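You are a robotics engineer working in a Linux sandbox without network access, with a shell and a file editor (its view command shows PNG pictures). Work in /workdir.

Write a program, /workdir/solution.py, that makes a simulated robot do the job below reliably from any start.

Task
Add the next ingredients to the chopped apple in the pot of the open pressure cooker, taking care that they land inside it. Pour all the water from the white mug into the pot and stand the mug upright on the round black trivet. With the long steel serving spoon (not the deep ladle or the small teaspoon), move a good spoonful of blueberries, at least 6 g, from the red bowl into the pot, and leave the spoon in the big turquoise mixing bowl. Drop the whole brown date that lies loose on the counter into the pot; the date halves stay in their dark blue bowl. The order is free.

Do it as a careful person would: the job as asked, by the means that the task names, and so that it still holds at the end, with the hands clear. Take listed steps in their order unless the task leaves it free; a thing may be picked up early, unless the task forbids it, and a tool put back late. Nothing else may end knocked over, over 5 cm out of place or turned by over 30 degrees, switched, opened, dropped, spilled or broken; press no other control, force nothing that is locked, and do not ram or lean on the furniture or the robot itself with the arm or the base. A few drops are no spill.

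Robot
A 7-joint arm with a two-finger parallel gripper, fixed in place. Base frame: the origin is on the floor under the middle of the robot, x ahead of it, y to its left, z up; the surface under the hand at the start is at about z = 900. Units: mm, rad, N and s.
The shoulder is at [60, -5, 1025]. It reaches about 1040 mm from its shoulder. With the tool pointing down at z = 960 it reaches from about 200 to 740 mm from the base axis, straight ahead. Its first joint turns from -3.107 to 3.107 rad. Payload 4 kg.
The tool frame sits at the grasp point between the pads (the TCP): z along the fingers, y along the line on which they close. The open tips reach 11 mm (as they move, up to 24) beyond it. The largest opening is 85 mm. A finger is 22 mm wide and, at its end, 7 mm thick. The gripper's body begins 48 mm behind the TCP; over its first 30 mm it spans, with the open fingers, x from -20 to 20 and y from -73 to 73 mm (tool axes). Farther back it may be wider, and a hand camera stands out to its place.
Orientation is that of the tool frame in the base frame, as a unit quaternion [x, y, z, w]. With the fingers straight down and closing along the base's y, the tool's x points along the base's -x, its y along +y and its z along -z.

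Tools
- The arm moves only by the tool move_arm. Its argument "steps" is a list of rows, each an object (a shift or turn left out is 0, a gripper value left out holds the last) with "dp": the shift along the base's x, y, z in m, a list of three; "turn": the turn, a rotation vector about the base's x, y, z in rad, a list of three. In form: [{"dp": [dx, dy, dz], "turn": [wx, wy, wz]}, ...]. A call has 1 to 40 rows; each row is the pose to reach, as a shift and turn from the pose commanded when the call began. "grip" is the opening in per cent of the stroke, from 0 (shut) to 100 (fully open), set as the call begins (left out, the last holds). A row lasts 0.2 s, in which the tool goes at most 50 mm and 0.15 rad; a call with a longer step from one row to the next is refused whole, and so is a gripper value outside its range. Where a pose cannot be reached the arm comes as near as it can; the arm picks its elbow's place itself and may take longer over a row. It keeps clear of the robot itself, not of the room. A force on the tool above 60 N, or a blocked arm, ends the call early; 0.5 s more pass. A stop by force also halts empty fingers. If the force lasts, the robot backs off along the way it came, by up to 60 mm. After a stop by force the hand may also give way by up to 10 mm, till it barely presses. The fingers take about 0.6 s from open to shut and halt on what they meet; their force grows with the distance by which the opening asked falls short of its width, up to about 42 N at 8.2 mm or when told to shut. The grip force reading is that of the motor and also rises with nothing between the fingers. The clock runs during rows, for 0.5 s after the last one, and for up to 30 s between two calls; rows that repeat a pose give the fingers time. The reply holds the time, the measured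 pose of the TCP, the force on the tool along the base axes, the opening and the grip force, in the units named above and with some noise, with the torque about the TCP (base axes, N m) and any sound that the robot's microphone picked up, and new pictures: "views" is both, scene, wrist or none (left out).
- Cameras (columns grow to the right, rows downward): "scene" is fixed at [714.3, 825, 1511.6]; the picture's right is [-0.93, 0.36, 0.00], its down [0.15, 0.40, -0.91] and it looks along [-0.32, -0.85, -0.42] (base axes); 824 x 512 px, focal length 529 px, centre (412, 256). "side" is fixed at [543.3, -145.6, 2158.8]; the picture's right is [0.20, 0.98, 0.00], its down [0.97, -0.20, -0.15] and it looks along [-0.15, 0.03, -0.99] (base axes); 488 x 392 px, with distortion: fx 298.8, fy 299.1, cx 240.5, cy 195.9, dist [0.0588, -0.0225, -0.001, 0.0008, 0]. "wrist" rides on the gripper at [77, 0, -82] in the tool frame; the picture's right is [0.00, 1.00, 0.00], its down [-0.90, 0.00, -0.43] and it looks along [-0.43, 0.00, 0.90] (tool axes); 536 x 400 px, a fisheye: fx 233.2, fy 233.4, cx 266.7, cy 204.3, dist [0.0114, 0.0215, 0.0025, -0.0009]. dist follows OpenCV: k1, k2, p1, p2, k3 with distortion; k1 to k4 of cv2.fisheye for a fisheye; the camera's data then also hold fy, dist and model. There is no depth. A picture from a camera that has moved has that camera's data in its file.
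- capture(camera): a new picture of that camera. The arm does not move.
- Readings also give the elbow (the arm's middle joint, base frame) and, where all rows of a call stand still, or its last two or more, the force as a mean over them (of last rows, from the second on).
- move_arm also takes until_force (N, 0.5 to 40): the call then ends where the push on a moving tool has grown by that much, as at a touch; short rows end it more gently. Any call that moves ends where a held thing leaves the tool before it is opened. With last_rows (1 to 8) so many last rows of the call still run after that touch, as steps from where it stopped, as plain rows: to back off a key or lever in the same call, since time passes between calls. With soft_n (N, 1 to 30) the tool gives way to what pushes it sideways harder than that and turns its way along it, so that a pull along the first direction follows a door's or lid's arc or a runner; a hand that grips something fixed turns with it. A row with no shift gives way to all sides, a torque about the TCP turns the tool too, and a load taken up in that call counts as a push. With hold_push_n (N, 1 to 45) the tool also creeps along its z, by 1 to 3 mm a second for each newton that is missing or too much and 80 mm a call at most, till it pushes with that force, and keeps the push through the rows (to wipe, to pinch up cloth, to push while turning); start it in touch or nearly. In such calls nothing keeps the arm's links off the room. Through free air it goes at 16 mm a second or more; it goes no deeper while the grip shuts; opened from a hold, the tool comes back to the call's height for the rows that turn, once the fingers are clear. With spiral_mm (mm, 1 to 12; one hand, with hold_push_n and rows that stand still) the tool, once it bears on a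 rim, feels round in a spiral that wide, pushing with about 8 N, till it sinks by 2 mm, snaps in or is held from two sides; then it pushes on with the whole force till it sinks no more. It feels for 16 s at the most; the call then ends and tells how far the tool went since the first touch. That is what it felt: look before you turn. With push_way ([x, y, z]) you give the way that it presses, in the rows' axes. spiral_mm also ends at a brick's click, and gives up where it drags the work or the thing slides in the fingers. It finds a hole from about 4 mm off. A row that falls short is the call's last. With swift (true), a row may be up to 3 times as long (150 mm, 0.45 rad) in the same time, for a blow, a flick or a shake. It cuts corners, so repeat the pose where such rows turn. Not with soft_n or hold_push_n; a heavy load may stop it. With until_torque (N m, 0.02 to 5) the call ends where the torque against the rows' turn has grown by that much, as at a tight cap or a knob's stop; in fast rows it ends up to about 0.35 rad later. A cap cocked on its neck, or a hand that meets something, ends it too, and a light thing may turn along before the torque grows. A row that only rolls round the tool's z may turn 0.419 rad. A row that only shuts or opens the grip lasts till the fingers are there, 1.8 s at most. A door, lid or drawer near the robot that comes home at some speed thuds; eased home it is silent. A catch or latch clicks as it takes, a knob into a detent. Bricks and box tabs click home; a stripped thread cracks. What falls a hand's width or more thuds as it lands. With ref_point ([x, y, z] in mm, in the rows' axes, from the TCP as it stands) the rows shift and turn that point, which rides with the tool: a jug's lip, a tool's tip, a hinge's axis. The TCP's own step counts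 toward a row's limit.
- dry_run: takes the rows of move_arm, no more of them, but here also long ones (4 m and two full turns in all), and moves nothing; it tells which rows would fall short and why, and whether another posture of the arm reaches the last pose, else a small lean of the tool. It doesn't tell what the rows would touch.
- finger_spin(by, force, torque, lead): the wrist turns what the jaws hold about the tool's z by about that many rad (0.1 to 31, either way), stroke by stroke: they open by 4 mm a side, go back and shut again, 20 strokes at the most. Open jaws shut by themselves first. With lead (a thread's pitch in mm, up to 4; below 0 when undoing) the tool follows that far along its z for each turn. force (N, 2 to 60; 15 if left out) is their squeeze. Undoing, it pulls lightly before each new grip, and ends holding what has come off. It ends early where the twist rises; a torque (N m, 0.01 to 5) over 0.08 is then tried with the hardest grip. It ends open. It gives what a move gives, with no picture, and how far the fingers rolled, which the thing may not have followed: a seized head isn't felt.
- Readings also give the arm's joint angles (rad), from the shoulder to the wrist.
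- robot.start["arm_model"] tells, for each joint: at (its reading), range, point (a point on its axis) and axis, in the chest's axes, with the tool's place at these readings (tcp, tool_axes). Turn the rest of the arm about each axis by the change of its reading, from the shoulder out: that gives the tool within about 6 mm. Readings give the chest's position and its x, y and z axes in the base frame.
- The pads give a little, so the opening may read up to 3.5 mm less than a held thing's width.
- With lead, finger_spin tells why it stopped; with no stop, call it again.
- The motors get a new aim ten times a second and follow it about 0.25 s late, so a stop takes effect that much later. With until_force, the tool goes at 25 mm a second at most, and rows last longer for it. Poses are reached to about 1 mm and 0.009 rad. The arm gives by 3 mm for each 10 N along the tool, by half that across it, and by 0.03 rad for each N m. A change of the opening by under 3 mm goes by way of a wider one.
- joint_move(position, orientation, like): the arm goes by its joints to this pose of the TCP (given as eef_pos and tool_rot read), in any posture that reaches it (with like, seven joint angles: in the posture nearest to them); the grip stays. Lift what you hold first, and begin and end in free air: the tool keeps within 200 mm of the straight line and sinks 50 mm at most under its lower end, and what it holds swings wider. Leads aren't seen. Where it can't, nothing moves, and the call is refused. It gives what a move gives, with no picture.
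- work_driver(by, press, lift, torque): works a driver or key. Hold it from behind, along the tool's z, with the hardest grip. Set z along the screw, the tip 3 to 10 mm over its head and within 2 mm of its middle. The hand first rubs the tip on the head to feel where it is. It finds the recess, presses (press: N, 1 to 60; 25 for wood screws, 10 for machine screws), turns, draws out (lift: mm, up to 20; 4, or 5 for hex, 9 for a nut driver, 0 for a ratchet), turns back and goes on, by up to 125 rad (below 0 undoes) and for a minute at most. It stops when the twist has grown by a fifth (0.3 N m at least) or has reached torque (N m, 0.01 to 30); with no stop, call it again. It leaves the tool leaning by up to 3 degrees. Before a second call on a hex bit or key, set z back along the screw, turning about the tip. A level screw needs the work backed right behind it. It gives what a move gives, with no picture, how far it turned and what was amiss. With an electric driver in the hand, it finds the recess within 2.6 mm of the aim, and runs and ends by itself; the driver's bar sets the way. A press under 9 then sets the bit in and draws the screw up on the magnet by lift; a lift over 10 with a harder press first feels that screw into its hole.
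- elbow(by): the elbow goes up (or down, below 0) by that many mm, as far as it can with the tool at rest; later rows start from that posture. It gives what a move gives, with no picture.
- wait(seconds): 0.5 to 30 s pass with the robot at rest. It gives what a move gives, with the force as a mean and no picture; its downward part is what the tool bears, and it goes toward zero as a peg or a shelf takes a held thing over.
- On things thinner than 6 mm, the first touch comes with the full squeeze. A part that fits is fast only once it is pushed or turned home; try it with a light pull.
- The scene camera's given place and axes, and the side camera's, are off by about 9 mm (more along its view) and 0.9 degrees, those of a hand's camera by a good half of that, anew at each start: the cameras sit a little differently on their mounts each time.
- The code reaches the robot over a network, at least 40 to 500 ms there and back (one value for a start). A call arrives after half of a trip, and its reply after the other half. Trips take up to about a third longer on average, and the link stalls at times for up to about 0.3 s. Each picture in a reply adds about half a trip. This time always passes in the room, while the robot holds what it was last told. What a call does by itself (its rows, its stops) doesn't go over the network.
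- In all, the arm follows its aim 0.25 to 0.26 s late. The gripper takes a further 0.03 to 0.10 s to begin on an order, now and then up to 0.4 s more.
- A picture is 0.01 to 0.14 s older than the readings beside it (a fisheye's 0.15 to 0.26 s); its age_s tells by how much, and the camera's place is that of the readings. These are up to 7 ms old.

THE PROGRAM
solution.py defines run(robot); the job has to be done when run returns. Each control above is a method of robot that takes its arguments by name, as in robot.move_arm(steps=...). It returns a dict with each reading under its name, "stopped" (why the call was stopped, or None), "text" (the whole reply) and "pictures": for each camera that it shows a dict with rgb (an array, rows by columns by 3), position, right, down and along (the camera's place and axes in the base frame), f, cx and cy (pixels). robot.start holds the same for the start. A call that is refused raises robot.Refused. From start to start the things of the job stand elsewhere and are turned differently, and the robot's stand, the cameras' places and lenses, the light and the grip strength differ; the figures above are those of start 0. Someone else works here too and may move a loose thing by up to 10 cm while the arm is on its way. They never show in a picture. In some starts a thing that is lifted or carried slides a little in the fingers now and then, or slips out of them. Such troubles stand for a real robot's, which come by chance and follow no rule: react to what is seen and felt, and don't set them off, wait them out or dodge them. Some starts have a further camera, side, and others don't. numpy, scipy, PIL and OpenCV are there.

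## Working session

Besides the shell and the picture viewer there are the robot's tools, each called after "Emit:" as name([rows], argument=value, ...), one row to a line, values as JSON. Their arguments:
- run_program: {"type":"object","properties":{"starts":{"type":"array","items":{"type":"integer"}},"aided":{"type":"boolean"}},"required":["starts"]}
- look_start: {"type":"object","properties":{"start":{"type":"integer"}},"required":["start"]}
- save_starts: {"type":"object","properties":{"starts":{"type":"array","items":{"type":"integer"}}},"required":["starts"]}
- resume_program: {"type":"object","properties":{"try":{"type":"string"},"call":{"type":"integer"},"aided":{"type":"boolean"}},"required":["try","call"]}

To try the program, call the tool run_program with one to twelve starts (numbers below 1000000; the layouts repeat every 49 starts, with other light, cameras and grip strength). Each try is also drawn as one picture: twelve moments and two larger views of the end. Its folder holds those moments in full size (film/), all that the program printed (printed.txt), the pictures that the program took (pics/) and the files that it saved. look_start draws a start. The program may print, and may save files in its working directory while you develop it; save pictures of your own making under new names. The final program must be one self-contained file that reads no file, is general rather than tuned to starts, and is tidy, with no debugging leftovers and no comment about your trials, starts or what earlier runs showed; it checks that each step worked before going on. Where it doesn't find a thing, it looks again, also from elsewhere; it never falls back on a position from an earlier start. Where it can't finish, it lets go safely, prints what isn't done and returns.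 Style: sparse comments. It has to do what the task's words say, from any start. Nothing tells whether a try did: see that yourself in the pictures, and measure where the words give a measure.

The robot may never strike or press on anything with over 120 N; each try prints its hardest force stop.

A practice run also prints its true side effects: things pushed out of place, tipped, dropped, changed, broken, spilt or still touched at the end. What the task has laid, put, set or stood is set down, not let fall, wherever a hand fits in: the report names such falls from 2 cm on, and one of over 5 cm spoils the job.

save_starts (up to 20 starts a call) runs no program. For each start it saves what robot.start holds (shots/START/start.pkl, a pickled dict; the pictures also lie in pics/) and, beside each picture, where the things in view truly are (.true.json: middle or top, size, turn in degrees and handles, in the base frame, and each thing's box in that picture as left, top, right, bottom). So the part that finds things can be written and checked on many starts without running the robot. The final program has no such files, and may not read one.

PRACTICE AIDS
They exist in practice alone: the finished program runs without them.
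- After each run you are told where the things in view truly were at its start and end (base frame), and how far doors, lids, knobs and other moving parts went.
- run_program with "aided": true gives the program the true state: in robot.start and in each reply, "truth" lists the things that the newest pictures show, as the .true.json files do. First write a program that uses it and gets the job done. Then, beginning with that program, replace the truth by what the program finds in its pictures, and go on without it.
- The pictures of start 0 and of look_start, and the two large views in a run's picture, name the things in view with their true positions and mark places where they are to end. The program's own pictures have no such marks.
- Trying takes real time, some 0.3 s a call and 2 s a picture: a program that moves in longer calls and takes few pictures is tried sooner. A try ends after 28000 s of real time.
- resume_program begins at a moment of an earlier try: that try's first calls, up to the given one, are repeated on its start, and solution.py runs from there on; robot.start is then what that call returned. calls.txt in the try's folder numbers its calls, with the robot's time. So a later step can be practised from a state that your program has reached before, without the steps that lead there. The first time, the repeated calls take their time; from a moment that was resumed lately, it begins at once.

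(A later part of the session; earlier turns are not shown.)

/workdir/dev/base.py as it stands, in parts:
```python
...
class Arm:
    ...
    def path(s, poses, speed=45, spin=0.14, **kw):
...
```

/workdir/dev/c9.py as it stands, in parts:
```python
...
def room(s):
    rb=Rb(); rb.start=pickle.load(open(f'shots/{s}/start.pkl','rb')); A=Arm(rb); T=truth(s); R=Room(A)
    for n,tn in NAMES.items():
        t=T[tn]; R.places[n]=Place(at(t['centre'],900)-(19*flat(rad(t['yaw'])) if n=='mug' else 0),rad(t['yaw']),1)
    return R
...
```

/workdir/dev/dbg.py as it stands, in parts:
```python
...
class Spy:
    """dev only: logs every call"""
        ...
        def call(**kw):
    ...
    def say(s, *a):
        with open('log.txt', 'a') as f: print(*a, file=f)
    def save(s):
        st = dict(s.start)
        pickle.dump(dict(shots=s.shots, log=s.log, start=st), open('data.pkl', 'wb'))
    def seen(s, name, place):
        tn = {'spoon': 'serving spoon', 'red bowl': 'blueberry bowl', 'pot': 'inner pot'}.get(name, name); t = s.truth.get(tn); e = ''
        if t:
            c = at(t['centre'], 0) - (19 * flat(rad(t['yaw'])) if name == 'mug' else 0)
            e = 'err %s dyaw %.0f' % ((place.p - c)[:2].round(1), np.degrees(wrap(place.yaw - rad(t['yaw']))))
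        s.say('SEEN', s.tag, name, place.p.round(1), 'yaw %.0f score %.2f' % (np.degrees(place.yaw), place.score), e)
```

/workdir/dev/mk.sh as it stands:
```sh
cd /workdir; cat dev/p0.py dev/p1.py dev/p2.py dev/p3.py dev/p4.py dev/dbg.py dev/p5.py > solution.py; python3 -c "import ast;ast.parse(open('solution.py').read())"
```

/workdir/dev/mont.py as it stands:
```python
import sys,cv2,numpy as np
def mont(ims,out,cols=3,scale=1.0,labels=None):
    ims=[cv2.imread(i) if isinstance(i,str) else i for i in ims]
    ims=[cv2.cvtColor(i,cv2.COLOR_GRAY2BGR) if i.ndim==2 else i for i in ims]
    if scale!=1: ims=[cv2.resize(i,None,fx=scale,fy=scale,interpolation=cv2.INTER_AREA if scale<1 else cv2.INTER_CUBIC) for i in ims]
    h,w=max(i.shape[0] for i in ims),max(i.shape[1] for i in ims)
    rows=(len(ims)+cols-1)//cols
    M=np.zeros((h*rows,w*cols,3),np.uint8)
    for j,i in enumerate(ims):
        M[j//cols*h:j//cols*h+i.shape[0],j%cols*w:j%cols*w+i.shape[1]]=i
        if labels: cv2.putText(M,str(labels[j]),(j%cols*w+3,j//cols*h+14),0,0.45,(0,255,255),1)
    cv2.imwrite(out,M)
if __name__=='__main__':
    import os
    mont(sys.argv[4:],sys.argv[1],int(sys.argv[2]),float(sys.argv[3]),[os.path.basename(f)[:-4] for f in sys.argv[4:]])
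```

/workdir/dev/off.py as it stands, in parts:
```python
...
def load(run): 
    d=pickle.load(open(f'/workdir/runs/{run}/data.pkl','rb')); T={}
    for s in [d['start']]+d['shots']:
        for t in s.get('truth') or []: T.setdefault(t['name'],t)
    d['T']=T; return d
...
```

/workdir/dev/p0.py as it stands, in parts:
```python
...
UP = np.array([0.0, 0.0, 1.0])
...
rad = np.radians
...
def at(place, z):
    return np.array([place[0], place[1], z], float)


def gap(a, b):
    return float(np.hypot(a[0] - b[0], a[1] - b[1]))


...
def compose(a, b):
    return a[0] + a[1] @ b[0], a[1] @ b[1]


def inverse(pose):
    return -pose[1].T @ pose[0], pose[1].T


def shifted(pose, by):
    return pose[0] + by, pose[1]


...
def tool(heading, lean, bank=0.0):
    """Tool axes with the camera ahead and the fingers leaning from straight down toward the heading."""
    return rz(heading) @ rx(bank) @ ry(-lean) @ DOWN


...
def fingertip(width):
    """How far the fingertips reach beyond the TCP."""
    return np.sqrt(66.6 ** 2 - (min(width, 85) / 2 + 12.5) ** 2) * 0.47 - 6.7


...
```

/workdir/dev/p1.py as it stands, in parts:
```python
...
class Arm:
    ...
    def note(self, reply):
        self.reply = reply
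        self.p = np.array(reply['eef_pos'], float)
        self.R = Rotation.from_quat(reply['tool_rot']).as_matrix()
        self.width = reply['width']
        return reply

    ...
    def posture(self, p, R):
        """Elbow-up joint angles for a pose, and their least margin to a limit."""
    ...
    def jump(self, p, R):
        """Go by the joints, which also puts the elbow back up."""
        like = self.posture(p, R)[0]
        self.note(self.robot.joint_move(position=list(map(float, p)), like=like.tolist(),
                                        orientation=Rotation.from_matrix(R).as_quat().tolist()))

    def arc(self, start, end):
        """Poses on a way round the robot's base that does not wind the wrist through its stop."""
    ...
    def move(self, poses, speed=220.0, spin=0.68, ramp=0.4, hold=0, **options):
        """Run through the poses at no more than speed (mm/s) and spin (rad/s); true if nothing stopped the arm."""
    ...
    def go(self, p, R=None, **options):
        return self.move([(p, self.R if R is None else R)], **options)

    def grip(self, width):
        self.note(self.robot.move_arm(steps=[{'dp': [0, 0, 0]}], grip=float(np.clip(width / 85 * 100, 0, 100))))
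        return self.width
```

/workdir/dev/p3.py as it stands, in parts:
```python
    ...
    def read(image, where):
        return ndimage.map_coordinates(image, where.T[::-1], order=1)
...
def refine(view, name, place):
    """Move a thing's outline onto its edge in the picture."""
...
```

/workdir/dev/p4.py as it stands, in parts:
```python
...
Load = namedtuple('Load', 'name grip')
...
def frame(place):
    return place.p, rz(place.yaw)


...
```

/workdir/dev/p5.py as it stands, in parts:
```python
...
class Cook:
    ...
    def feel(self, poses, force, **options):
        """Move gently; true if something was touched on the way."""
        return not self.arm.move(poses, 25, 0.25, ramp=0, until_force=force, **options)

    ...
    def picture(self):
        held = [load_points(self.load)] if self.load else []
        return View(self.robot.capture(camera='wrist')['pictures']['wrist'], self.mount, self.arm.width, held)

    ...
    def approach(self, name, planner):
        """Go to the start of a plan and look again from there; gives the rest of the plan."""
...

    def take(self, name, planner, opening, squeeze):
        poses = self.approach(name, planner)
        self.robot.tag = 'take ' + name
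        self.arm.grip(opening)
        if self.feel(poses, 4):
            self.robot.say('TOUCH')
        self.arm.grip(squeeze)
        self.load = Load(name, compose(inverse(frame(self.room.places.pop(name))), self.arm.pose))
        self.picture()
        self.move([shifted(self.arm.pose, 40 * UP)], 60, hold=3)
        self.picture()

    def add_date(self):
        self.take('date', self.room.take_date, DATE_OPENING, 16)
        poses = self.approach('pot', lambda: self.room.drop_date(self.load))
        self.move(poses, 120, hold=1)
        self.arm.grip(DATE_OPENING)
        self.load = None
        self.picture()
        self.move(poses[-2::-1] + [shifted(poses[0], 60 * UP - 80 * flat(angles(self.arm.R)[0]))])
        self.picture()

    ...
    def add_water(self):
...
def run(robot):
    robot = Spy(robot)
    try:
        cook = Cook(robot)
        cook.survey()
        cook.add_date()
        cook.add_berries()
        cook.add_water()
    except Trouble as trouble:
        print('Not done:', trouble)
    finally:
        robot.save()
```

```bash
cd /workdir; cat > dev/lg.sh <<'E'
# lg.sh run first last
sed -n "${2:-1},${3:-999}p" /workdir/runs/$1/log.txt | sed -E 's/ move / /; s/, /,/g; s/ M\[[^]]*\]//' | cut -c1-${4:-200}
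E
sh dev/lg.sh 007_start7 28 200
```

```text
  #32 t78 p[349.9,-209.6,965.2] h-11 l-0 b0 F[0.5,-0.3,-0.6] w20.9 f19.0 q[-0.1,0.2,0.6,1.9,-0.1,1.0,0.6] 
  #34 t82 p[666.1,-124.1,1257.9] h-12 l35 b-0 F[-0.9,-0.6,-0.5] w20.9 f19.1 q[0.1,0.4,0.5,1.0,-0.3,1.3,0.1] 
SEEN near pot pot [ 783.  -150.6  900.3] yaw 302 score 0.83 err [ 1.  -0.6] dyaw -1
  #36 t85 p[773.8,-150.9,1148.4] h-12 l35 b-0 F[0.5,0.5,0.1] w20.9 f18.7 q[-0.0,0.6,0.5,0.9,-0.4,1.1,0.2] 
  #37 t86 p[773.8,-150.9,1148.6] h-12 l35 b-0 F[0.7,-0.8,0.3] w52.7 f0.0 q[-0.0,0.6,0.5,0.9,-0.4,1.1,0.2] 
  #39 t88 p[668.4,-125.3,1247.1] h-12 l35 b-0 F[0.2,0.1,0.3] w52.7 f0.1 q[0.1,0.3,0.5,1.0,-0.3,1.2,0.1] 
  #41 t92 p[227.7,-295.1,1104.2] h-77 l15 b0 F[-0.2,0.0,-0.1] w52.7 f0.1 q[-0.1,-0.2,0.7,1.8,0.3,1.2,-0.6] 
SEEN find spoon spoon [ 234.1 -336.8  900.3] yaw 260 score 0.72 err [ 0.1 -0.8] dyaw 0
  #43 t95 p[234.3,-334.5,1008.3] h-100 l35 b0 F[0.0,-0.1,-0.1] w52.7 f0.1 q[-0.4,0.0,0.3,2.2,0.8,0.8,-1.6] 
SEEN near spoon spoon [ 233.6 -336.6  900.3] yaw 261 score 0.64 err [-0.4 -0.6] dyaw 1
  #45 t96 p[234.4,-334.5,1008.3] h-100 l35 b0 F[0.0,-0.2,0.1] w33.7 f0.1 q[-0.4,0.0,0.3,2.2,0.8,0.8,-1.6] 
  #46 t100 p[233.2,-334.0,933.2] h-99 l35 b0 F[0.6,0.2,1.4] w33.7 f0.0 q[-0.4,0.2,0.3,2.3,1.0,0.5,-1.9] stopped in row 16: the force on the tool changed by as much as was asked; the commanded pose now
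TOUCH
  #47 t101 p[233.5,-333.9,933.7] h-99 l35 b0 F[1.1,0.3,2.3] w0.0 f29.5 q[-0.4,0.2,0.3,2.3,1.0,0.5,-1.9] 
  #49 t104 p[233.0,-334.6,972.8] h-99 l35 b0 F[0.1,0.2,-0.1] w0.0 f29.7 q[-0.4,0.1,0.3,2.3,0.9,0.7,-1.7] 
  #51 t112 p[411.4,93.3,1074.0] h54 l20 b-0 F[0.4,0.4,0.5] w0.0 f29.4 q[0.5,-0.1,0.4,1.9,-0.3,1.1,1.0] 
  #52 t113 p[411.5,93.2,1069.4] h54 l20 b-0 F[0.3,0.6,-1.3] w0.0 f29.5 q[0.5,-0.0,0.4,1.9,-0.3,1.1,1.0] 
SEEN near red bowl red bowl [480.7 188.5 900.3] yaw 0 score 0.86 err [ 0.7 -1.5] dyaw 90
  #54 t116 p[428.7,116.0,1064.7] h54 l-20 b-0 F[-0.4,-0.5,0.0] w0.0 f29.9 q[0.7,0.4,0.4,1.4,0.1,1.7,0.6] 
  #55 t118 p[429.5,115.5,1028.7] h54 l-20 b-0 F[0.5,-0.6,-0.4] w0.0 f29.6 q[0.7,0.4,0.4,1.4,0.0,1.6,0.6] 
  #57 t121 p[435.5,124.4,1016.2] h54 l-9 b0 F[-0.1,-0.3,0.1] w0.0 f30.0 q[0.6,0.3,0.4,1.6,-0.0,1.4,0.7] 
  #59 t123 p[442.6,135.1,998.0] h54 l2 b0 F[-0.1,-0.1,-0.5] w0.0 f29.3 q[0.6,0.3,0.4,1.7,-0.1,1.2,0.7] 
  #61 t125 p[445.1,138.1,992.0] h54 l9 b-0 F[0.0,-0.7,-0.4] w0.0 f29.7 q[0.6,0.2,0.3,1.8,-0.2,1.0,0.8] 
  #63 t127 p[444.6,137.0,990.6] h54 l16 b0 F[-0.6,1.0,0.0] w0.0 f29.7 q[0.5,0.2,0.3,1.9,-0.3,0.9,1.0] 
  #65 t129 p[444.5,136.5,996.3] h54 l22 b0 F[0.1,-0.2,0.8] w0.0 f29.6 q[0.4,0.1,0.3,2.0,-0.4,0.8,1.1] 
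  #67 t131 p[439.1,129.8,1021.6] h54 l25 b0 F[-0.2,0.2,0.3] w0.0 f29.7 q[0.4,0.0,0.3,2.0,-0.5,0.9,1.1] 
  #69 t133 p[427.8,115.0,1039.4] h54 l35 b0 F[0.3,-0.2,-0.9] w0.0 f29.1 q[0.3,-0.0,0.4,2.1,-0.7,0.9,1.4] 
  #71 t139 p[564.1,-108.5,1193.5] h-12 l35 b0 F[-0.1,-0.5,-0.9] w0.0 f29.3 q[0.1,0.1,0.4,1.5,-0.0,1.0,0.0] 
SEEN near pot pot [ 781.4 -149.8  900.3] yaw 302 score 0.84 err [-0.6  0.2] dyaw -1
  #73 t142 p[692.2,-129.4,1182.7] h-12 l35 b-0 F[0.2,-0.6,-0.8] w0.0 f29.4 q[0.0,0.4,0.4,1.1,-0.2,1.0,0.1] 
  #75 t144 p[691.4,-126.0,1181.2] h-12 l34 b-18 F[0.9,-0.1,0.1] w0.0 f30.0 q[0.3,0.4,0.5,1.1,0.1,1.0,0.0] 
  #77 t147 p[695.2,-120.7,1183.4] h-8 l29 b-36 F[-0.7,0.8,0.6] w0.0 f29.2 q[0.4,0.5,0.6,1.1,0.3,1.1,-0.0] 
  #79 t149 p[697.3,-118.3,1188.7] h2 l17 b-53 F[0.5,0.8,0.2] w0.0 f29.8 q[0.5,0.6,0.6,1.0,0.5,1.2,0.1] 
  #81 t152 p[700.9,-114.1,1196.5] h34 l-14 b-64 F[-0.4,0.4,0.7] w0.0 f29.6 q[0.6,0.7,0.7,1.0,0.7,1.3,0.2] 
  #83 t154 p[706.5,-116.1,1206.4] h78 l-55 b-60 F[0.1,0.3,-0.4] w0.0 f29.6 q[0.6,0.7,0.7,1.1,0.9,1.2,0.4] 
  #85 t159 p[633.2,-119.8,1189.0] h-12 l35 b-0 F[-0.4,0.0,1.3] w0.0 f30.1 q[0.1,0.2,0.4,1.3,-0.1,1.0,0.1] 
  #87 t167 p[181.8,135.7,1100.0] h3 l20 b0 F[-0.1,0.1,0.1] w0.0 f29.1 q[0.7,-0.5,-0.3,2.1,0.1,1.4,-1.0] 
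SEEN near mixing bowl mixing bowl [278.6 138.8 900.3] yaw 0 score 0.64 err [-1.4 -1.2] dyaw 90
  #89 t169 p[222.1,135.9,1017.4] h2 l2 b-0 F[-0.5,-0.3,0.1] w0.0 f29.0 q[0.7,-0.2,0.0,2.1,0.0,1.2,-0.7] 
  #91 t171 p[221.6,136.8,992.2] h2 l2 b-0 F[-0.2,0.4,0.6] w0.0 f29.4 q[0.7,-0.2,-0.0,2.2,0.0,1.1,-0.7] 
touch False
  #93 t172 p[221.6,137.1,992.4] h2 l2 b0 F[0.3,-0.6,0.1] w34.1 f0.0 q[0.7,-0.2,0.0,2.2,0.0,1.1,-0.7] 
  #94 t174 p[223.4,137.2,1083.2] h2 l2 b0 F[-1.0,0.3,1.7] w34.1 f0.1 q[0.7,-0.3,0.0,2.0,0.0,1.4,-0.7] 
  #96 t178 p[335.4,-408.8,1127.0] h-72 l15 b-0 F[-0.8,0.0,-0.1] w34.1 f0.1 q[-0.3,0.3,0.9,1.4,-0.2,1.3,-0.1] 
SEEN find mug mug [ 350.  -453.5  900.3] yaw 6 score 0.67 err [0.9 0.5] dyaw 0
  #98 t183 p[288.8,-450.4,1020.7] h-3 l55 b0 F[-1.1,0.2,-0.5] w34.1 f0.1 q[-1.4,0.5,0.3,1.8,-1.2,1.3,2.2] 
SEEN near mug mug [ 350.7 -453.9  900.3] yaw 6 score 0.62 err [1.6 0.1] dyaw 0
  #100 t184 p[288.8,-450.2,1020.6] h-3 l55 b0 F[0.5,0.7,0.0] w85.1 f0.0 q[-1.4,0.5,0.3,1.8,-1.2,1.3,2.2] 
  #101 t188 p[349.5,-454.0,971.2] h-3 l55 b0 F[0.2,1.1,-0.2] w85.1 f0.0 q[-1.3,0.6,0.2,1.8,-1.3,1.2,2.3] 
  #102 t190 p[349.4,-454.1,971.5] h-3 l55 b0 F[0.5,-0.2,0.1] w79.1 f36.3 q[-1.3,0.6,0.2,1.8,-1.3,1.2,2.3] 
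  #104 t192 p[348.7,-453.6,1011.0] h-3 l55 b0 F[0.4,-0.3,-4.9] w79.1 f36.3 q[-1.3,0.5,0.2,1.8,-1.2,1.2,2.2] 
  #106 t201 p[642.3,-33.4,1214.5] h-26 l55 b-0 F[1.1,0.0,-4.1] w79.1 f36.5 q[-0.0,0.1,-0.3,1.6,0.9,0.8,-1.1] 
SEEN near pot pot [ 782.2 -149.7  900.3] yaw 302 score 0.65 err [0.2 0.3] dyaw -1
  #108 t206 p[779.0,-94.3,1223.7] h-28 l46 b16 F[0.2,0.8,-4.2] w79.1 f36.6 q[-0.3,0.5,-0.5,1.0,0.5,0.9,-0.8] 
  #110 t209 p[777.6,-94.7,1224.3] h-32 l35 b30 F[-0.3,0.9,-5.8] w79.1 f36.6 q[-0.5,0.6,-0.6,0.9,0.2,1.0,-0.7] 
  #113 t212 p[777.3,-96.7,1216.9] h-42 l20 b44 F[-0.9,-1.5,-5.1] w79.1 f36.6 q[-0.6,0.6,-0.7,0.9,0.0,1.0,-0.7] 
  #116 t216 p[778.0,-105.3,1202.7] h-59 l-2 b56 F[0.0,-0.1,-3.4] w79.1 f36.6 q[-0.8,0.8,-0.9,0.9,-0.2,1.0,-0.7] 
  #119 t219 p[780.0,-116.7,1209.9] h-87 l-36 b60 F[-0.1,-0.2,-2.8] w79.1 f35.8 q[-0.9,0.9,-1.0,0.8,-0.3,1.1,-0.7] 
  #122 t222 p[780.3,-128.8,1214.4] h-115 l-68 b56 F[0.4,0.2,-2.7] w79.1 f36.2 q[-0.9,1.0,-1.0,0.8,-0.5,1.1,-0.7] 
  #125 wait t225 p[780.3,-128.7,1214.6] h-115 l-68 b56 F[-0.7,0.1,-3.0] w79.1 f36.1 q[-0.9,1.0,-1.0,0.8,-0.5,1.1,-0.7] 
  #126 t231 p[777.8,-100.7,1215.6] h-27 l55 b0 F[-0.7,0.3,-2.4] w79.1 f36.4 q[-0.2,0.5,-0.3,1.2,0.8,0.8,-0.9] 
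  #128 t237 p[326.5,-120.8,1110.4] h55 l55 b-0 F[-0.1,-0.7,-2.7] w79.1 f35.0 q[1.0,-1.1,1.1,1.9,0.1,1.2,1.1] 
SEEN near trivet trivet [389.8 -30.  900.3] yaw 0 score 0.00 err [-0.2  0. ] dyaw 90
  #130 t241 p[388.3,-30.1,1000.6] h55 l55 b0 F[0.2,0.3,-3.3] w78.0 f32.6 q[1.3,-1.1,1.4,2.3,0.3,0.7,1.0] 
  #131 t242 p[389.2,-30.7,991.5] h55 l55 b0 F[0.2,0.0,-4.2] w78.0 f33.1 q[1.3,-1.1,1.4,2.3,0.3,0.7,1.0] stopped in row 4: the force on the tool changed by as much as was asked; the commanded pose now 
touch True
  #132 t243 p[389.2,-30.7,991.6] h55 l55 b0 F[0.7,-0.4,-0.1] w85.1 f0.0 q[1.3,-1.1,1.4,2.3,0.3,0.7,1.0] 
  #133 t246 p[353.8,-80.9,1079.4] h55 l55 b-0 F[0.3,-0.4,-0.1] w85.1 f0.1 q[1.1,-1.1,1.2,2.1,0.2,1.0,1.1] 
```

View /workdir/runs/007_start7/film.png

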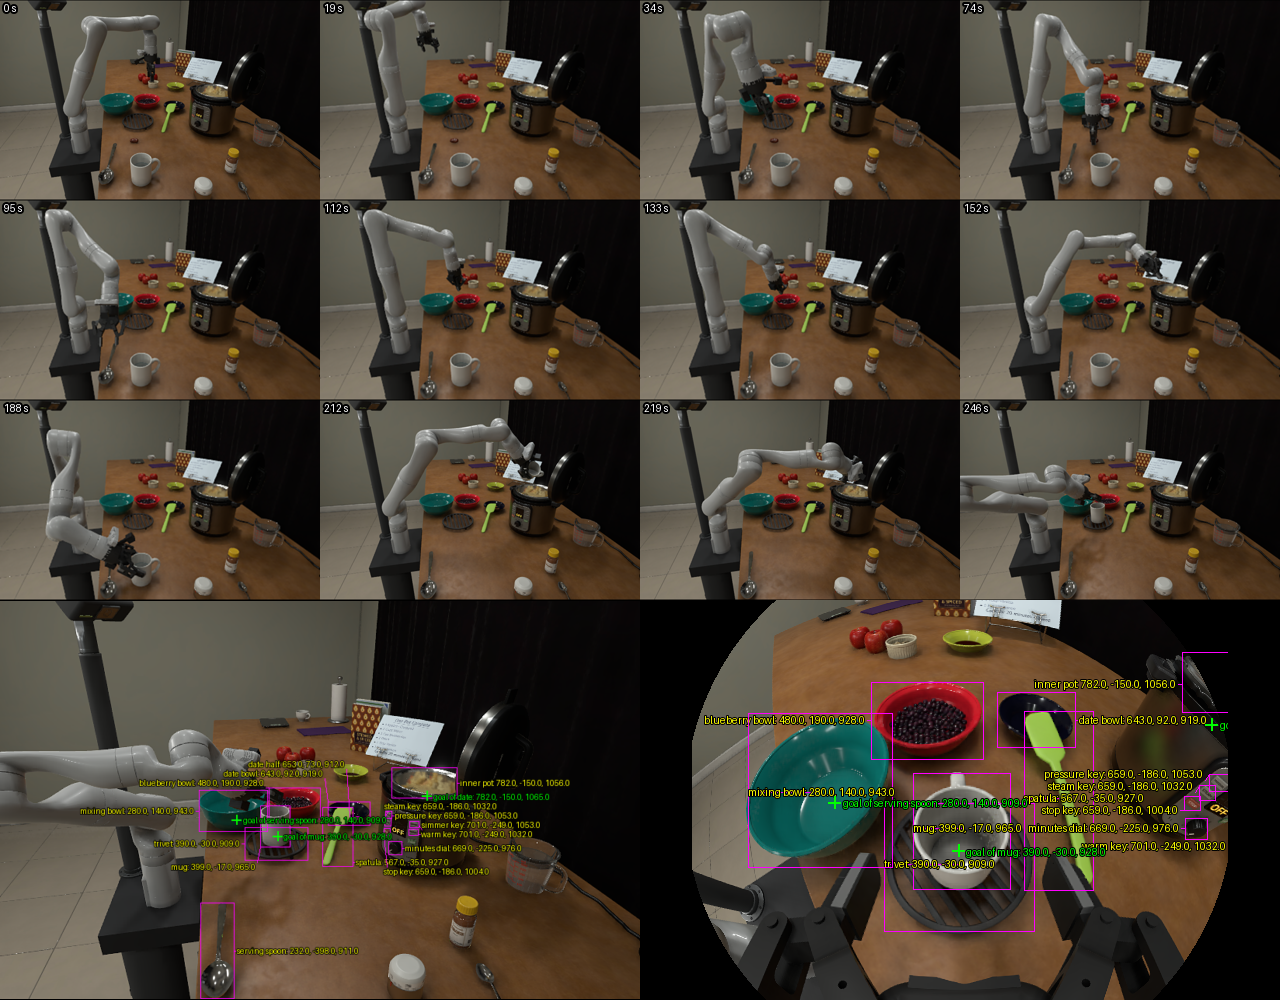

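```bash
cd /workdir; cat > dev/sh.py <<'E'
# sh.py run out cols scale call...   (call or a-b)
import sys,pickle; sys.path.insert(0,'/workdir/dev')
from mont import mont
import numpy as np
d=pickle.load(open(f'/workdir/runs/{sys.argv[1]}/data.pkl','rb'))
want=[]
for a in sys.argv[5:]:
    want+=list(range(int(a.split('-')[0]),int(a.split('-')[-1])+1))
S=[s for s in d['shots'] if s['call'] in want]
mont([np.ascontiguousarray(s['rgb'][...,::-1]) for s in S],'/workdir/v/'+sys.argv[2]+'.png',int(sys.argv[3]),float(sys.argv[4]),['%d %s'%(s['call'],s['tag']) for s in S])
E
python3 dev/sh.py 007_start7 a 3 1 27 33 42-50; python3 - <<'E'
import pickle
d=pickle.load(open('/workdir/runs/007_start7/data.pkl','rb'))
for s in d['shots']:
    for t in s['truth'] or []:
        if t['name']=='serving spoon' and s['call']>35: print(s['call'],t['centre'],t['yaw'])
print(d['log'][45][3]['text'])
print([(i+1,l[3]['elbow']) for i,l in enumerate(d['log']) if 'elbow' in l[3] and i>95][::2])
E
```

```text
38 [234.0, -336.0, 911.0] -100.0
40 [234.0, -336.0, 911.0] -100.0
42 [234.0, -336.0, 911.0] -100.0
44 [234.0, -336.0, 911.0] -100.0
48 [232.0, -398.0, 911.0] -92.0
50 [232.0, -398.0, 911.0] -92.0
53 [232.0, -398.0, 911.0] -92.0
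56 [232.0, -398.0, 911.0] -92.0
58 [232.0, -398.0, 911.0] -92.0
60 [232.0, -398.0, 911.0] -92.0
62 [232.0, -398.0, 911.0] -92.0
64 [232.0, -398.0, 911.0] -92.0
66 [232.0, -398.0, 911.0] -92.0
68 [232.0, -398.0, 911.0] -92.0
70 [232.0, -398.0, 911.0] -92.0
72 [232.0, -398.0, 911.0] -92.0
74 [232.0, -398.0, 911.0] -92.0
76 [232.0, -398.0, 911.0] -92.0
78 [232.0, -398.0, 911.0] -92.0
80 [232.0, -398.0, 911.0] -92.0
82 [232.0, -398.0, 911.0] -92.0
84 [232.0, -398.0, 911.0] -92.0
86 [232.0, -398.0, 911.0] -92.0
88 [232.0, -398.0, 911.0] -92.0
90 [232.0, -398.0, 911.0] -92.0
92 [232.0, -398.0, 911.0] -92.0
95 [232.0, -398.0, 911.0] -92.0
97 [232.0, -398.0, 911.0] -92.0
99 [232.0, -398.0, 911.0] -92.0
103 [232.0, -398.0, 911.0] -92.0
105 [232.0, -398.0, 911.0] -92.0
107 [232.0, -398.0, 911.0] -92.0
109 [232.0, -398.0, 911.0] -92.0
111 [232.0, -398.0, 911.0] -92.0
112 [232.0, -398.0, 911.0] -92.0
114 [232.0, -398.0, 911.0] -92.0
115 [232.0, -398.0, 911.0] -92.0
117 [232.0, -398.0, 911.0] -92.0
118 [232.0, -398.0, 911.0] -92.0
120 [232.0, -398.0, 911.0] -92.0
121 [232.0, -398.0, 911.0] -92.0
123 [232.0, -398.0, 911.0] -92.0
124 [232.0, -398.0, 911.0] -92.0
127 [232.0, -398.0, 911.0] -92.0
129 [232.0, -398.0, 911.0] -92.0
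134 [232.0, -398.0, 911.0] -92.0
time_s: 100.1
eef_pos: [233.2, -334.0, 933.2]
tool_rot: [-0.618, 0.728, -0.194, -0.227]
wrist_force: [0.6, 0.2, 1.4]
moment: [-0.01, -0.04, -0.02]
width: 33.7
finger_force: 0.0
joint angles: [-0.382, 0.164, 0.333, 2.344, 1.025, 0.543, -1.906]
elbow: [127.3, -32.2, 1440.4]
joints allow a turn about the tool's z of: [1.222, -5.061]
chest position: [-0.2, 0.0, 1024.8]
chest axes: [[1.0, 0.0, 0.0], [0.0, 1.0, 0.0], [0.0, 0.0, 1.0]]
stopped in row 16: the force on the tool changed by as much as was asked; the commanded pose now lies on the row's line, as far along as the tool got
[(98, [81.5, -194.4, 1396.9]), (101, [109.9, -225.1, 1379.6]), (104, [105.5, -196.7, 1391.6]), (108, [242.8, -66.1, 1397.2]), (113, [253.7, -154.7, 1360.5]), (119, [264.0, -246.5, 1295.7]), (125, [265.5, -284.4, 1260.0]), (128, [-127.8, -319.3, 1224.7]), (131, [-40.9, -354.8, 1229.1]), (133, [-104.5, -324.3, 1233.5])]
```

View /workdir/v/a.png

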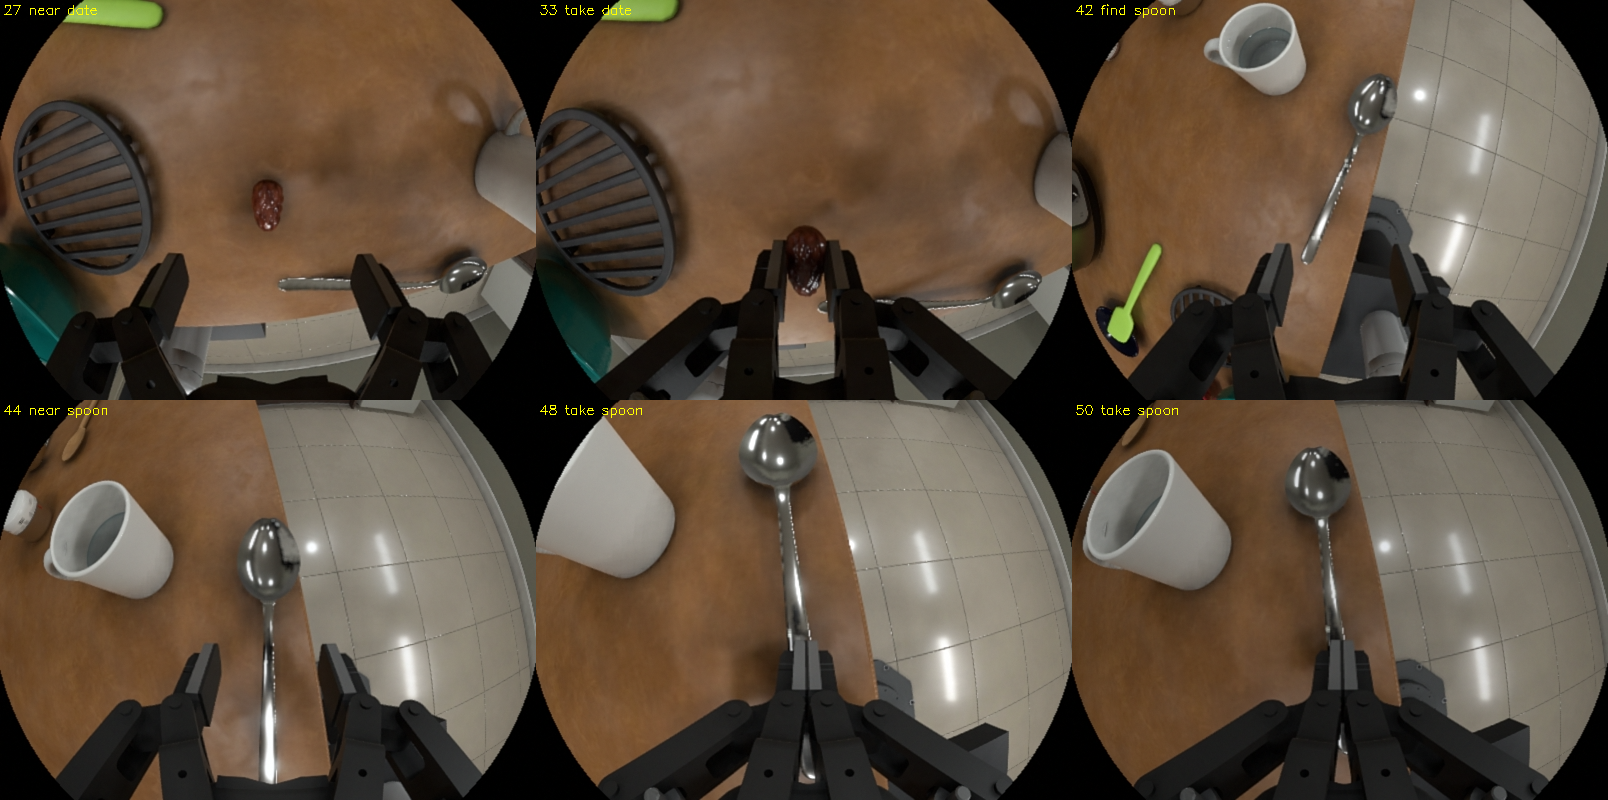

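```bash
cd /workdir; cat > dev/t4.py <<'E'
def run(robot):
    robot = Spy(robot); A = Arm(robot)
    try:
        A.jump(at([450,-250],1050), tool(-0.5, 0))
        for lean, w in [(0,0),(0,34),(35,34),(35,10),(20,34)]:
            A.grip(w); pred = 900 + fingertip(w)*np.cos(rad(lean)) + 11*np.sin(rad(lean))
            A.go(at([450,-250],pred+15), tool(-0.5, rad(lean)), hold=1)
            A.move([(at(A.p, pred-6), A.R)], 8, ramp=0, until_force=2)
            r = A.note(robot.wait(seconds=1))
            print(lean, w, 'pred %.1f got %.1f' % (pred, A.p[2]), r['wrist_force'])
            A.go(at([450,-250],1000))
        A.move(A.arc(A.pose, (at([700,-150],1300), tool(-0.3, rad(55))))[:0] + A.arc(A.pose, (at([330,-120],1110), tool(rad(55), rad(55)))))
        print(A.reply['elbow'], A.reply['joint angles'], A.posture(*A.pose)[0].round(2))
        A.note(robot.elbow(by=300)); print(A.reply['text'])
    finally: robot.save()
E
cat dev/p0.py dev/p1.py dev/dbg.py dev/t4.py > solution.py
```

```text
(no output)
```

Emit:
run_program(starts=[0], aided=true)

```text
start 0: the program ran to its end; ended at 59 s after 28 calls; force stops 0; side effects: none; picture: runs/008_start0/film.png
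truly, at the start (base frame, mm): mug middle [292.0, -472.0, 947.0], turned -175.0 degrees; inner pot middle [782.0, -150.0, 1056.0], turned -57.0 degrees; trivet middle [390.0, -30.0, 909.0], turned -90.0 degrees; serving spoon middle [270.0, -250.0, 911.0], turned -90.0 degrees; blueberry bowl middle [493.0, 284.0, 928.0], turned -93.0 degrees; mixing bowl middle [280.0, 140.0, 943.0], turned -90.0 degrees; date middle [344.0, -203.0, 910.0], turned 154.0 degrees; pressure key middle [659.0, -186.0, 1053.0], slid to -0.0 (shut 0.0, open 2.0); steam key middle [659.0, -186.0, 1032.0], slid to -0.0 (shut 0.0, open 2.0); stop key middle [659.0, -186.0, 1004.0], slid to -0.0 (shut 0.0, open 2.0); spatula middle [567.0, -35.0, 927.0], turned 64.0 degrees; apple piece middle [715.0, -126.0, 1047.0], turned -58.0 degrees; apple piece middle [717.0, -178.0, 1040.0], turned 76.0 degrees; apple piece middle [735.0, -176.0, 1057.0], turned 129.0 degrees; minutes dial middle [669.0, -225.0, 976.0], turned to 0.0 degrees (shut 0.0, open 270.0); apple piece middle [741.0, -105.0, 1031.0], turned -137.0 degrees
truly, at the end (base frame, mm): mug middle [292.0, -472.0, 947.0], turned -175.0 degrees; inner pot middle [782.0, -150.0, 1056.0], turned -57.0 degrees; trivet middle [390.0, -30.0, 909.0], turned -90.0 degrees; serving spoon middle [270.0, -250.0, 911.0], turned -90.0 degrees; blueberry bowl middle [493.0, 284.0, 928.0], turned -93.0 degrees; mixing bowl middle [280.0, 140.0, 943.0], turned -90.0 degrees; date middle [344.0, -203.0, 910.0], turned 154.0 degrees; spatula middle [567.0, -35.0, 927.0], turned 64.0 degrees; pressure key middle [659.0, -186.0, 1053.0], slid to -0.0 (shut 0.0, open 2.0); steam key middle [659.0, -186.0, 1032.0], slid to -0.0 (shut 0.0, open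 2.0); stop key middle [659.0, -186.0, 1004.0], slid to -0.0 (shut 0.0, open 2.0); minutes dial middle [669.0, -225.0, 976.0], turned to 0.0 degrees (shut 0.0, open 270.0); apple piece middle [715.0, -126.0, 1047.0], turned -58.0 degrees; simmer key middle [701.0, -249.0, 1053.0], slid to -0.0 (shut 0.0, open 2.0); apple piece middle [717.0, -178.0, 1040.0], turned 76.0 degrees; warm key middle [701.0, -249.0, 1032.0], slid to -0.0 (shut 0.0, open 2.0)
truly, parts that move: pressure key slides from 0 (shut) to 2 (open) mm: -0 at the start, -0 to -0 on the way, -0 at the end; steam key slides from 0 (shut) to 2 (open) mm: -0 at the start, -0 to -0 on the way, -0 at the end; stop key slides from 0 (shut) to 2 (open) mm: -0 at the start, -0 to -0 on the way, -0 at the end; minutes dial turns from 0 (shut) to 270 (open) degrees: 0 at the start, 0 to 0 on the way, 0 at the end; warm key slides from 0 (shut) to 2 (open) mm: -0 at the start, -0 to -0 on the way, -0 at the end; simmer key slides from 0 (shut) to 2 (open) mm: -0 at the start, -0 to -0 on the way, -0 at the end
0 0 pred 924.0 got 923.9 [-1.1, -0.4, -1.2]
0 34 pred 921.4 got 923.2 [-0.4, 0.7, 0.8]
35 34 pred 923.8 got 925.5 [0.4, 0.1, 0.4]
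35 10 pred 925.6 got 926.2 [-0.5, -0.1, 0.8]
20 34 pred 923.8 got 925.7 [0.9, 0.0, 0.5]
[79.4, -73.9, 1437.0] [-1.241, 0.183, -0.035, 1.892, -0.749, 1.695, 2.316] [-1.21  0.18  0.    1.89 -0.75  1.7   2.32]
time_s: 58.5
eef_pos: [330.6, -121.0, 1109.6]
tool_rot: [0.788, 0.407, 0.409, -0.215]
wrist_force: [0.7, -0.1, 0.5]
moment: [-0.01, 0.0, 0.0]
width: 33.9
finger_force: 0.1
joint angles: [-1.241, 0.185, -0.035, 1.89, -0.749, 1.695, 2.314]
elbow: [80.2, -75.8, 1439.6]
out of reach, approached as far as the arm can: row 1
chest position: [0.0, 0.1, 1024.9]
chest axes: [[1.0, 0.0, 0.0], [0.0, 1.0, 0.0], [0.0, 0.0, 1.0]]
```

```bash
cd /workdir; python3 - <<'E'
s=open('dev/p0.py').read()
s=s.replace("return np.sqrt(66.6 ** 2 - (min(width, 85) / 2 + 12.5) ** 2) * 0.47 - 6.7","return np.sqrt(57 ** 2 - (min(width, 85) / 2 - 5) ** 2) - 32.5")
open('dev/p0.py','w').write(s)
s=open('dev/p5.py').read()
a=s.index("    def take("); b=s.index("    def add_date(")
s=s[:a]+'''    def take(self, name, planner, opening, squeeze):
        for attempt in range(3):
            poses = self.approach(name, planner)
            self.robot.tag = 'take ' + name
            start = self.arm.pose
            self.arm.grip(opening)
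            if self.feel(poses, 4):
                self.robot.say('TOUCH')
            old = self.room.places[name]
            new = refine(self.picture(), name, old)
            self.robot.seen(name, new)
            if new.score > 0.3 and gap(new.p, old.p) < 8:
                break
            self.move(poses[-2::-1] + [start], 60)
        self.arm.grip(squeeze)
        self.load = Load(name, compose(inverse(frame(self.room.places.pop(name))), self.arm.pose))
        self.picture()
        self.move([shifted(self.arm.pose, 40 * UP)], 60, hold=3)
        self.picture()

'''+s[b:]
s=s.replace("        cook.add_date()\n","").replace("        cook.add_water()\n","")
open('dev/p5.py','w').write(s)
E
sh dev/mk.sh
```

```text
(no output)
```

Emit:
run_program(starts=[9], aided=true)

```text
start 9: the program ran to its end; ended at 150 s after 78 calls; force stops 0; side effects: none; picture: runs/009_start9/film.png
truly, at the start (base frame, mm): mug middle [309.0, -478.0, 947.0], turned -137.0 degrees; inner pot middle [782.0, -100.0, 1056.0], turned -57.0 degrees; trivet middle [390.0, 20.0, 909.0], turned -90.0 degrees; serving spoon middle [296.0, -234.0, 911.0], turned 74.0 degrees; blueberry bowl middle [480.0, 240.0, 928.0], turned -90.0 degrees; mixing bowl middle [280.0, 190.0, 943.0], turned -90.0 degrees; date middle [243.0, -43.0, 910.0], turned -8.0 degrees; spatula middle [567.0, 15.0, 927.0], turned 64.0 degrees; pressure key middle [659.0, -136.0, 1053.0], slid to -0.0 (shut 0.0, open 2.0); steam key middle [659.0, -136.0, 1032.0], slid to -0.0 (shut 0.0, open 2.0); stop key middle [659.0, -136.0, 1004.0], slid to -0.0 (shut 0.0, open 2.0); apple piece middle [715.0, -76.0, 1047.0], turned -58.0 degrees; minutes dial middle [669.0, -175.0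, 976.0], turned to 0.0 degrees (shut 0.0, open 270.0); apple piece middle [717.0, -128.0, 1040.0], turned 76.0 degrees; apple piece middle [722.0, -94.0, 1025.0], turned -108.0 degrees; apple piece middle [735.0, -126.0, 1057.0], turned 129.0 degrees
truly, at the end (base frame, mm): mug middle [309.0, -478.0, 947.0], turned -137.0 degrees; inner pot middle [782.0, -100.0, 1056.0], turned -57.0 degrees; trivet middle [390.0, 20.0, 909.0], turned -90.0 degrees; serving spoon middle [215.0, 162.0, 971.0], turned 27.0 degrees; blueberry bowl middle [480.0, 240.0, 928.0], turned -90.0 degrees; mixing bowl middle [280.0, 190.0, 943.0], turned -90.0 degrees; date middle [243.0, -43.0, 910.0], turned -8.0 degrees; spatula middle [567.0, 15.0, 927.0], turned 64.0 degrees
truly, parts that move: pressure key slides from 0 (shut) to 2 (open) mm: -0 at the start, -0 to -0 on the way, -0 at the end; steam key slides from 0 (shut) to 2 (open) mm: -0 at the start, -0 to -0 on the way, -0 at the end; stop key slides from 0 (shut) to 2 (open) mm: -0 at the start, -0 to -0 on the way, -0 at the end; minutes dial turns from 0 (shut) to 270 (open) degrees: 0 at the start, 0 to 0 on the way, 0 at the end; dial turns from 0 (shut) to 355 (open) degrees: 0 at the start, 0 to 0 on the way, 0 at the end; start key slides from 0 (shut) to 2 (open) mm: -0 at the start, -0 to -0 on the way, -0 at the end; simmer key slides from 0 (shut) to 2 (open) mm: -0 at the start, -0 to -0 on the way, -0 at the end; warm key slides from 0 (shut) to 2 (open) mm: -0 at the start, -0 to -0 on the way, -0 at the end
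```

```bash
cd /workdir; sed -i 's/ s\/ M\\\[\[^\]\]\*\\\]\/\// s\/ q\\[[^]]*\\]\/\//' dev/lg.sh; cat dev/lg.sh; sh dev/lg.sh 009_start9 21 200 150; python3 dev/sh.py 009_start9 a 5 0.62 29-78;python3 - <<'E'
import pickle
d=pickle.load(open('/workdir/runs/009_start9/data.pkl','rb'))
print([(s['call'],t['centre'],t['tilt']) for s in d['shots'] for t in s['truth'] or [] if t['name']=='serving spoon' and s['call']>72])
E
```

```text
# lg.sh run first last
sed -n "${2:-1},${3:-999}p" /workdir/runs/$1/log.txt | sed -E 's/ move / /; s/, /,/g; s/ q\[[^]]*\]//' | cut -c1-${4:-200}
  #24 t67 p[274.6,-195.0,1106.7] h-59 l15 b-0 F[0.2,-0.6,-0.5] M[0.0,-0.02,-0.01] w85.2 f0.1 
SEEN find spoon spoon [ 296.1 -233.2  901.8] yaw 73 score 0.69 err [0.1 0.8] dyaw -1
  #26 t73 p[295.8,-236.6,1010.3] h73 l35 b-0 F[-0.1,-0.5,0.9] M[0.0,0.0,0.03] w85.2 f0.1 
SEEN near spoon spoon [ 296.2 -233.6  901.8] yaw 73 score 0.54 err [0.2 0.4] dyaw -1
  #28 t75 p[295.8,-236.6,1010.4] h73 l35 b-0 F[-0.4,0.4,0.2] M[0.01,-0.01,0.0] w34.2 f0.0 
  #29 t78 p[294.9,-237.6,932.1] h73 l35 b-0 F[-0.1,0.7,0.8] M[0.0,-0.01,0.0] w34.2 f0.0 
SEEN take spoon spoon [ 296.2 -233.8  901.8] yaw 74 score 0.53 err [0.2 0.2] dyaw -0
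  #31 t80 p[295.0,-237.7,932.0] h74 l35 b-0 F[0.1,-1.3,0.3] M[-0.01,0.0,0.0] w10.2 f32.1 
  #33 t82 p[295.5,-236.7,971.1] h74 l35 b0 F[0.0,0.4,-0.8] M[-0.03,0.02,0.02] w10.2 f31.8 
  #35 t87 p[418.0,135.5,1067.3] h60 l20 b-0 F[-0.3,0.7,-0.8] M[0.0,0.01,-0.02] w10.2 f31.6 
SEEN near red bowl red bowl [479.5 238.2 901.8] yaw 0 score 0.83 err [-0.5 -1.8] dyaw 90
  #37 t90 p[433.5,158.1,1067.0] h60 l-20 b-0 F[-0.2,0.7,-0.1] M[-0.02,0.0,-0.02] w10.2 f31.5 
  #38 t93 p[432.8,158.3,1031.0] h60 l-20 b0 F[-0.7,0.7,1.2] M[0.08,0.0,-0.01] w10.2 f32.2 
  #40 t95 p[438.7,166.4,1014.9] h60 l-9 b0 F[0.3,0.7,0.1] M[0.04,-0.01,-0.02] w10.2 f31.2 
  #42 t97 p[444.9,179.9,998.7] h60 l2 b0 F[0.3,-0.2,-0.4] M[0.0,0.0,-0.05] w10.2 f32.4 
  #44 t100 p[446.8,181.8,990.5] h60 l9 b0 F[-0.8,0.8,-0.9] M[-0.05,0.04,-0.02] w10.2 f32.1 
  #46 t102 p[446.4,182.4,989.3] h60 l16 b0 F[-0.1,1.5,-1.0] M[-0.05,0.0,-0.02] w10.2 f31.9 
  #48 t104 p[447.0,181.7,994.7] h61 l22 b-0 F[-0.1,0.3,-1.2] M[-0.04,0.03,0.0] w10.2 f32.3 
  #50 t106 p[442.4,173.8,1021.3] h60 l25 b-0 F[0.7,0.1,-1.4] M[-0.07,0.02,0.01] w10.2 f31.8 
  #52 t108 p[432.3,157.7,1037.5] h60 l35 b0 F[0.0,0.2,-1.4] M[-0.08,-0.01,0.03] w10.2 f32.3 
  #54 t114 p[557.4,-67.8,1192.2] h-8 l35 b-0 F[0.4,0.3,-1.7] M[-0.04,0.05,-0.01] w10.2 f32.6 
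SEEN near pot pot [ 779.8 -100.9  901.8] yaw 300 score 0.81 err [-2.2 -0.9] dyaw -3
  #56 t117 p[687.3,-88.5,1181.2] h-7 l35 b-0 F[0.5,-0.3,-1.5] M[0.03,0.09,-0.02] w10.2 f31.9 
  #58 t119 p[686.3,-83.7,1178.6] h-7 l34 b-18 F[-0.5,0.1,-0.6] M[0.01,0.0,0.01] w10.2 f31.8 
  #60 t122 p[689.9,-79.1,1181.8] h-4 l29 b-36 F[0.1,0.7,-2.3] M[-0.01,0.07,0.0] w10.2 f32.1 
  #62 t124 p[691.5,-76.2,1188.7] h7 l17 b-52 F[0.3,0.3,-0.9] M[0.0,0.04,0.02] w10.2 f32.6 
  #64 t127 p[694.4,-75.1,1197.0] h38 l-14 b-64 F[-0.3,-0.6,-0.3] M[0.03,0.07,0.04] w10.2 f31.4 
  #66 t130 p[700.8,-75.0,1209.5] h82 l-55 b-60 F[-0.6,-0.2,-1.9] M[0.03,0.06,0.0] w10.2 f31.5 
  #68 t135 p[627.9,-79.8,1186.6] h-7 l35 b-0 F[0.5,0.0,-1.7] M[0.03,0.06,0.01] w10.2 f31.6 
  #70 t142 p[188.8,144.5,1096.2] h26 l20 b0 F[0.2,1.4,-1.2] M[-0.02,0.03,0.0] w10.2 f31.6 
SEEN near mixing bowl mixing bowl [276.5 191.4 901.8] yaw 0 score 0.50 err [-3.5  1.4] dyaw 90
  #72 t145 p[221.7,165.5,1018.3] h26 l2 b0 F[0.3,0.6,-1.8] M[0.0,0.0,0.01] w10.2 f31.9 
  #74 t146 p[222.4,166.5,992.9] h26 l2 b0 F[0.6,-0.1,0.2] M[0.06,-0.03,0.03] w10.2 f31.6 
touch False
  #76 t148 p[222.7,166.3,992.9] h26 l2 b0 F[0.9,-0.8,-0.1] M[-0.01,-0.02,0.0] w33.9 f0.0 
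  #77 t150 p[222.4,165.9,1082.5] h26 l2 b0 F[-0.4,-0.1,-0.7] M[-0.03,-0.01,-0.02] w33.9 f0.0 
[(73, [214.0, 162.0, 999.0], 31), (75, [215.0, 163.0, 973.0], 31), (78, [215.0, 162.0, 971.0], 30)]
```

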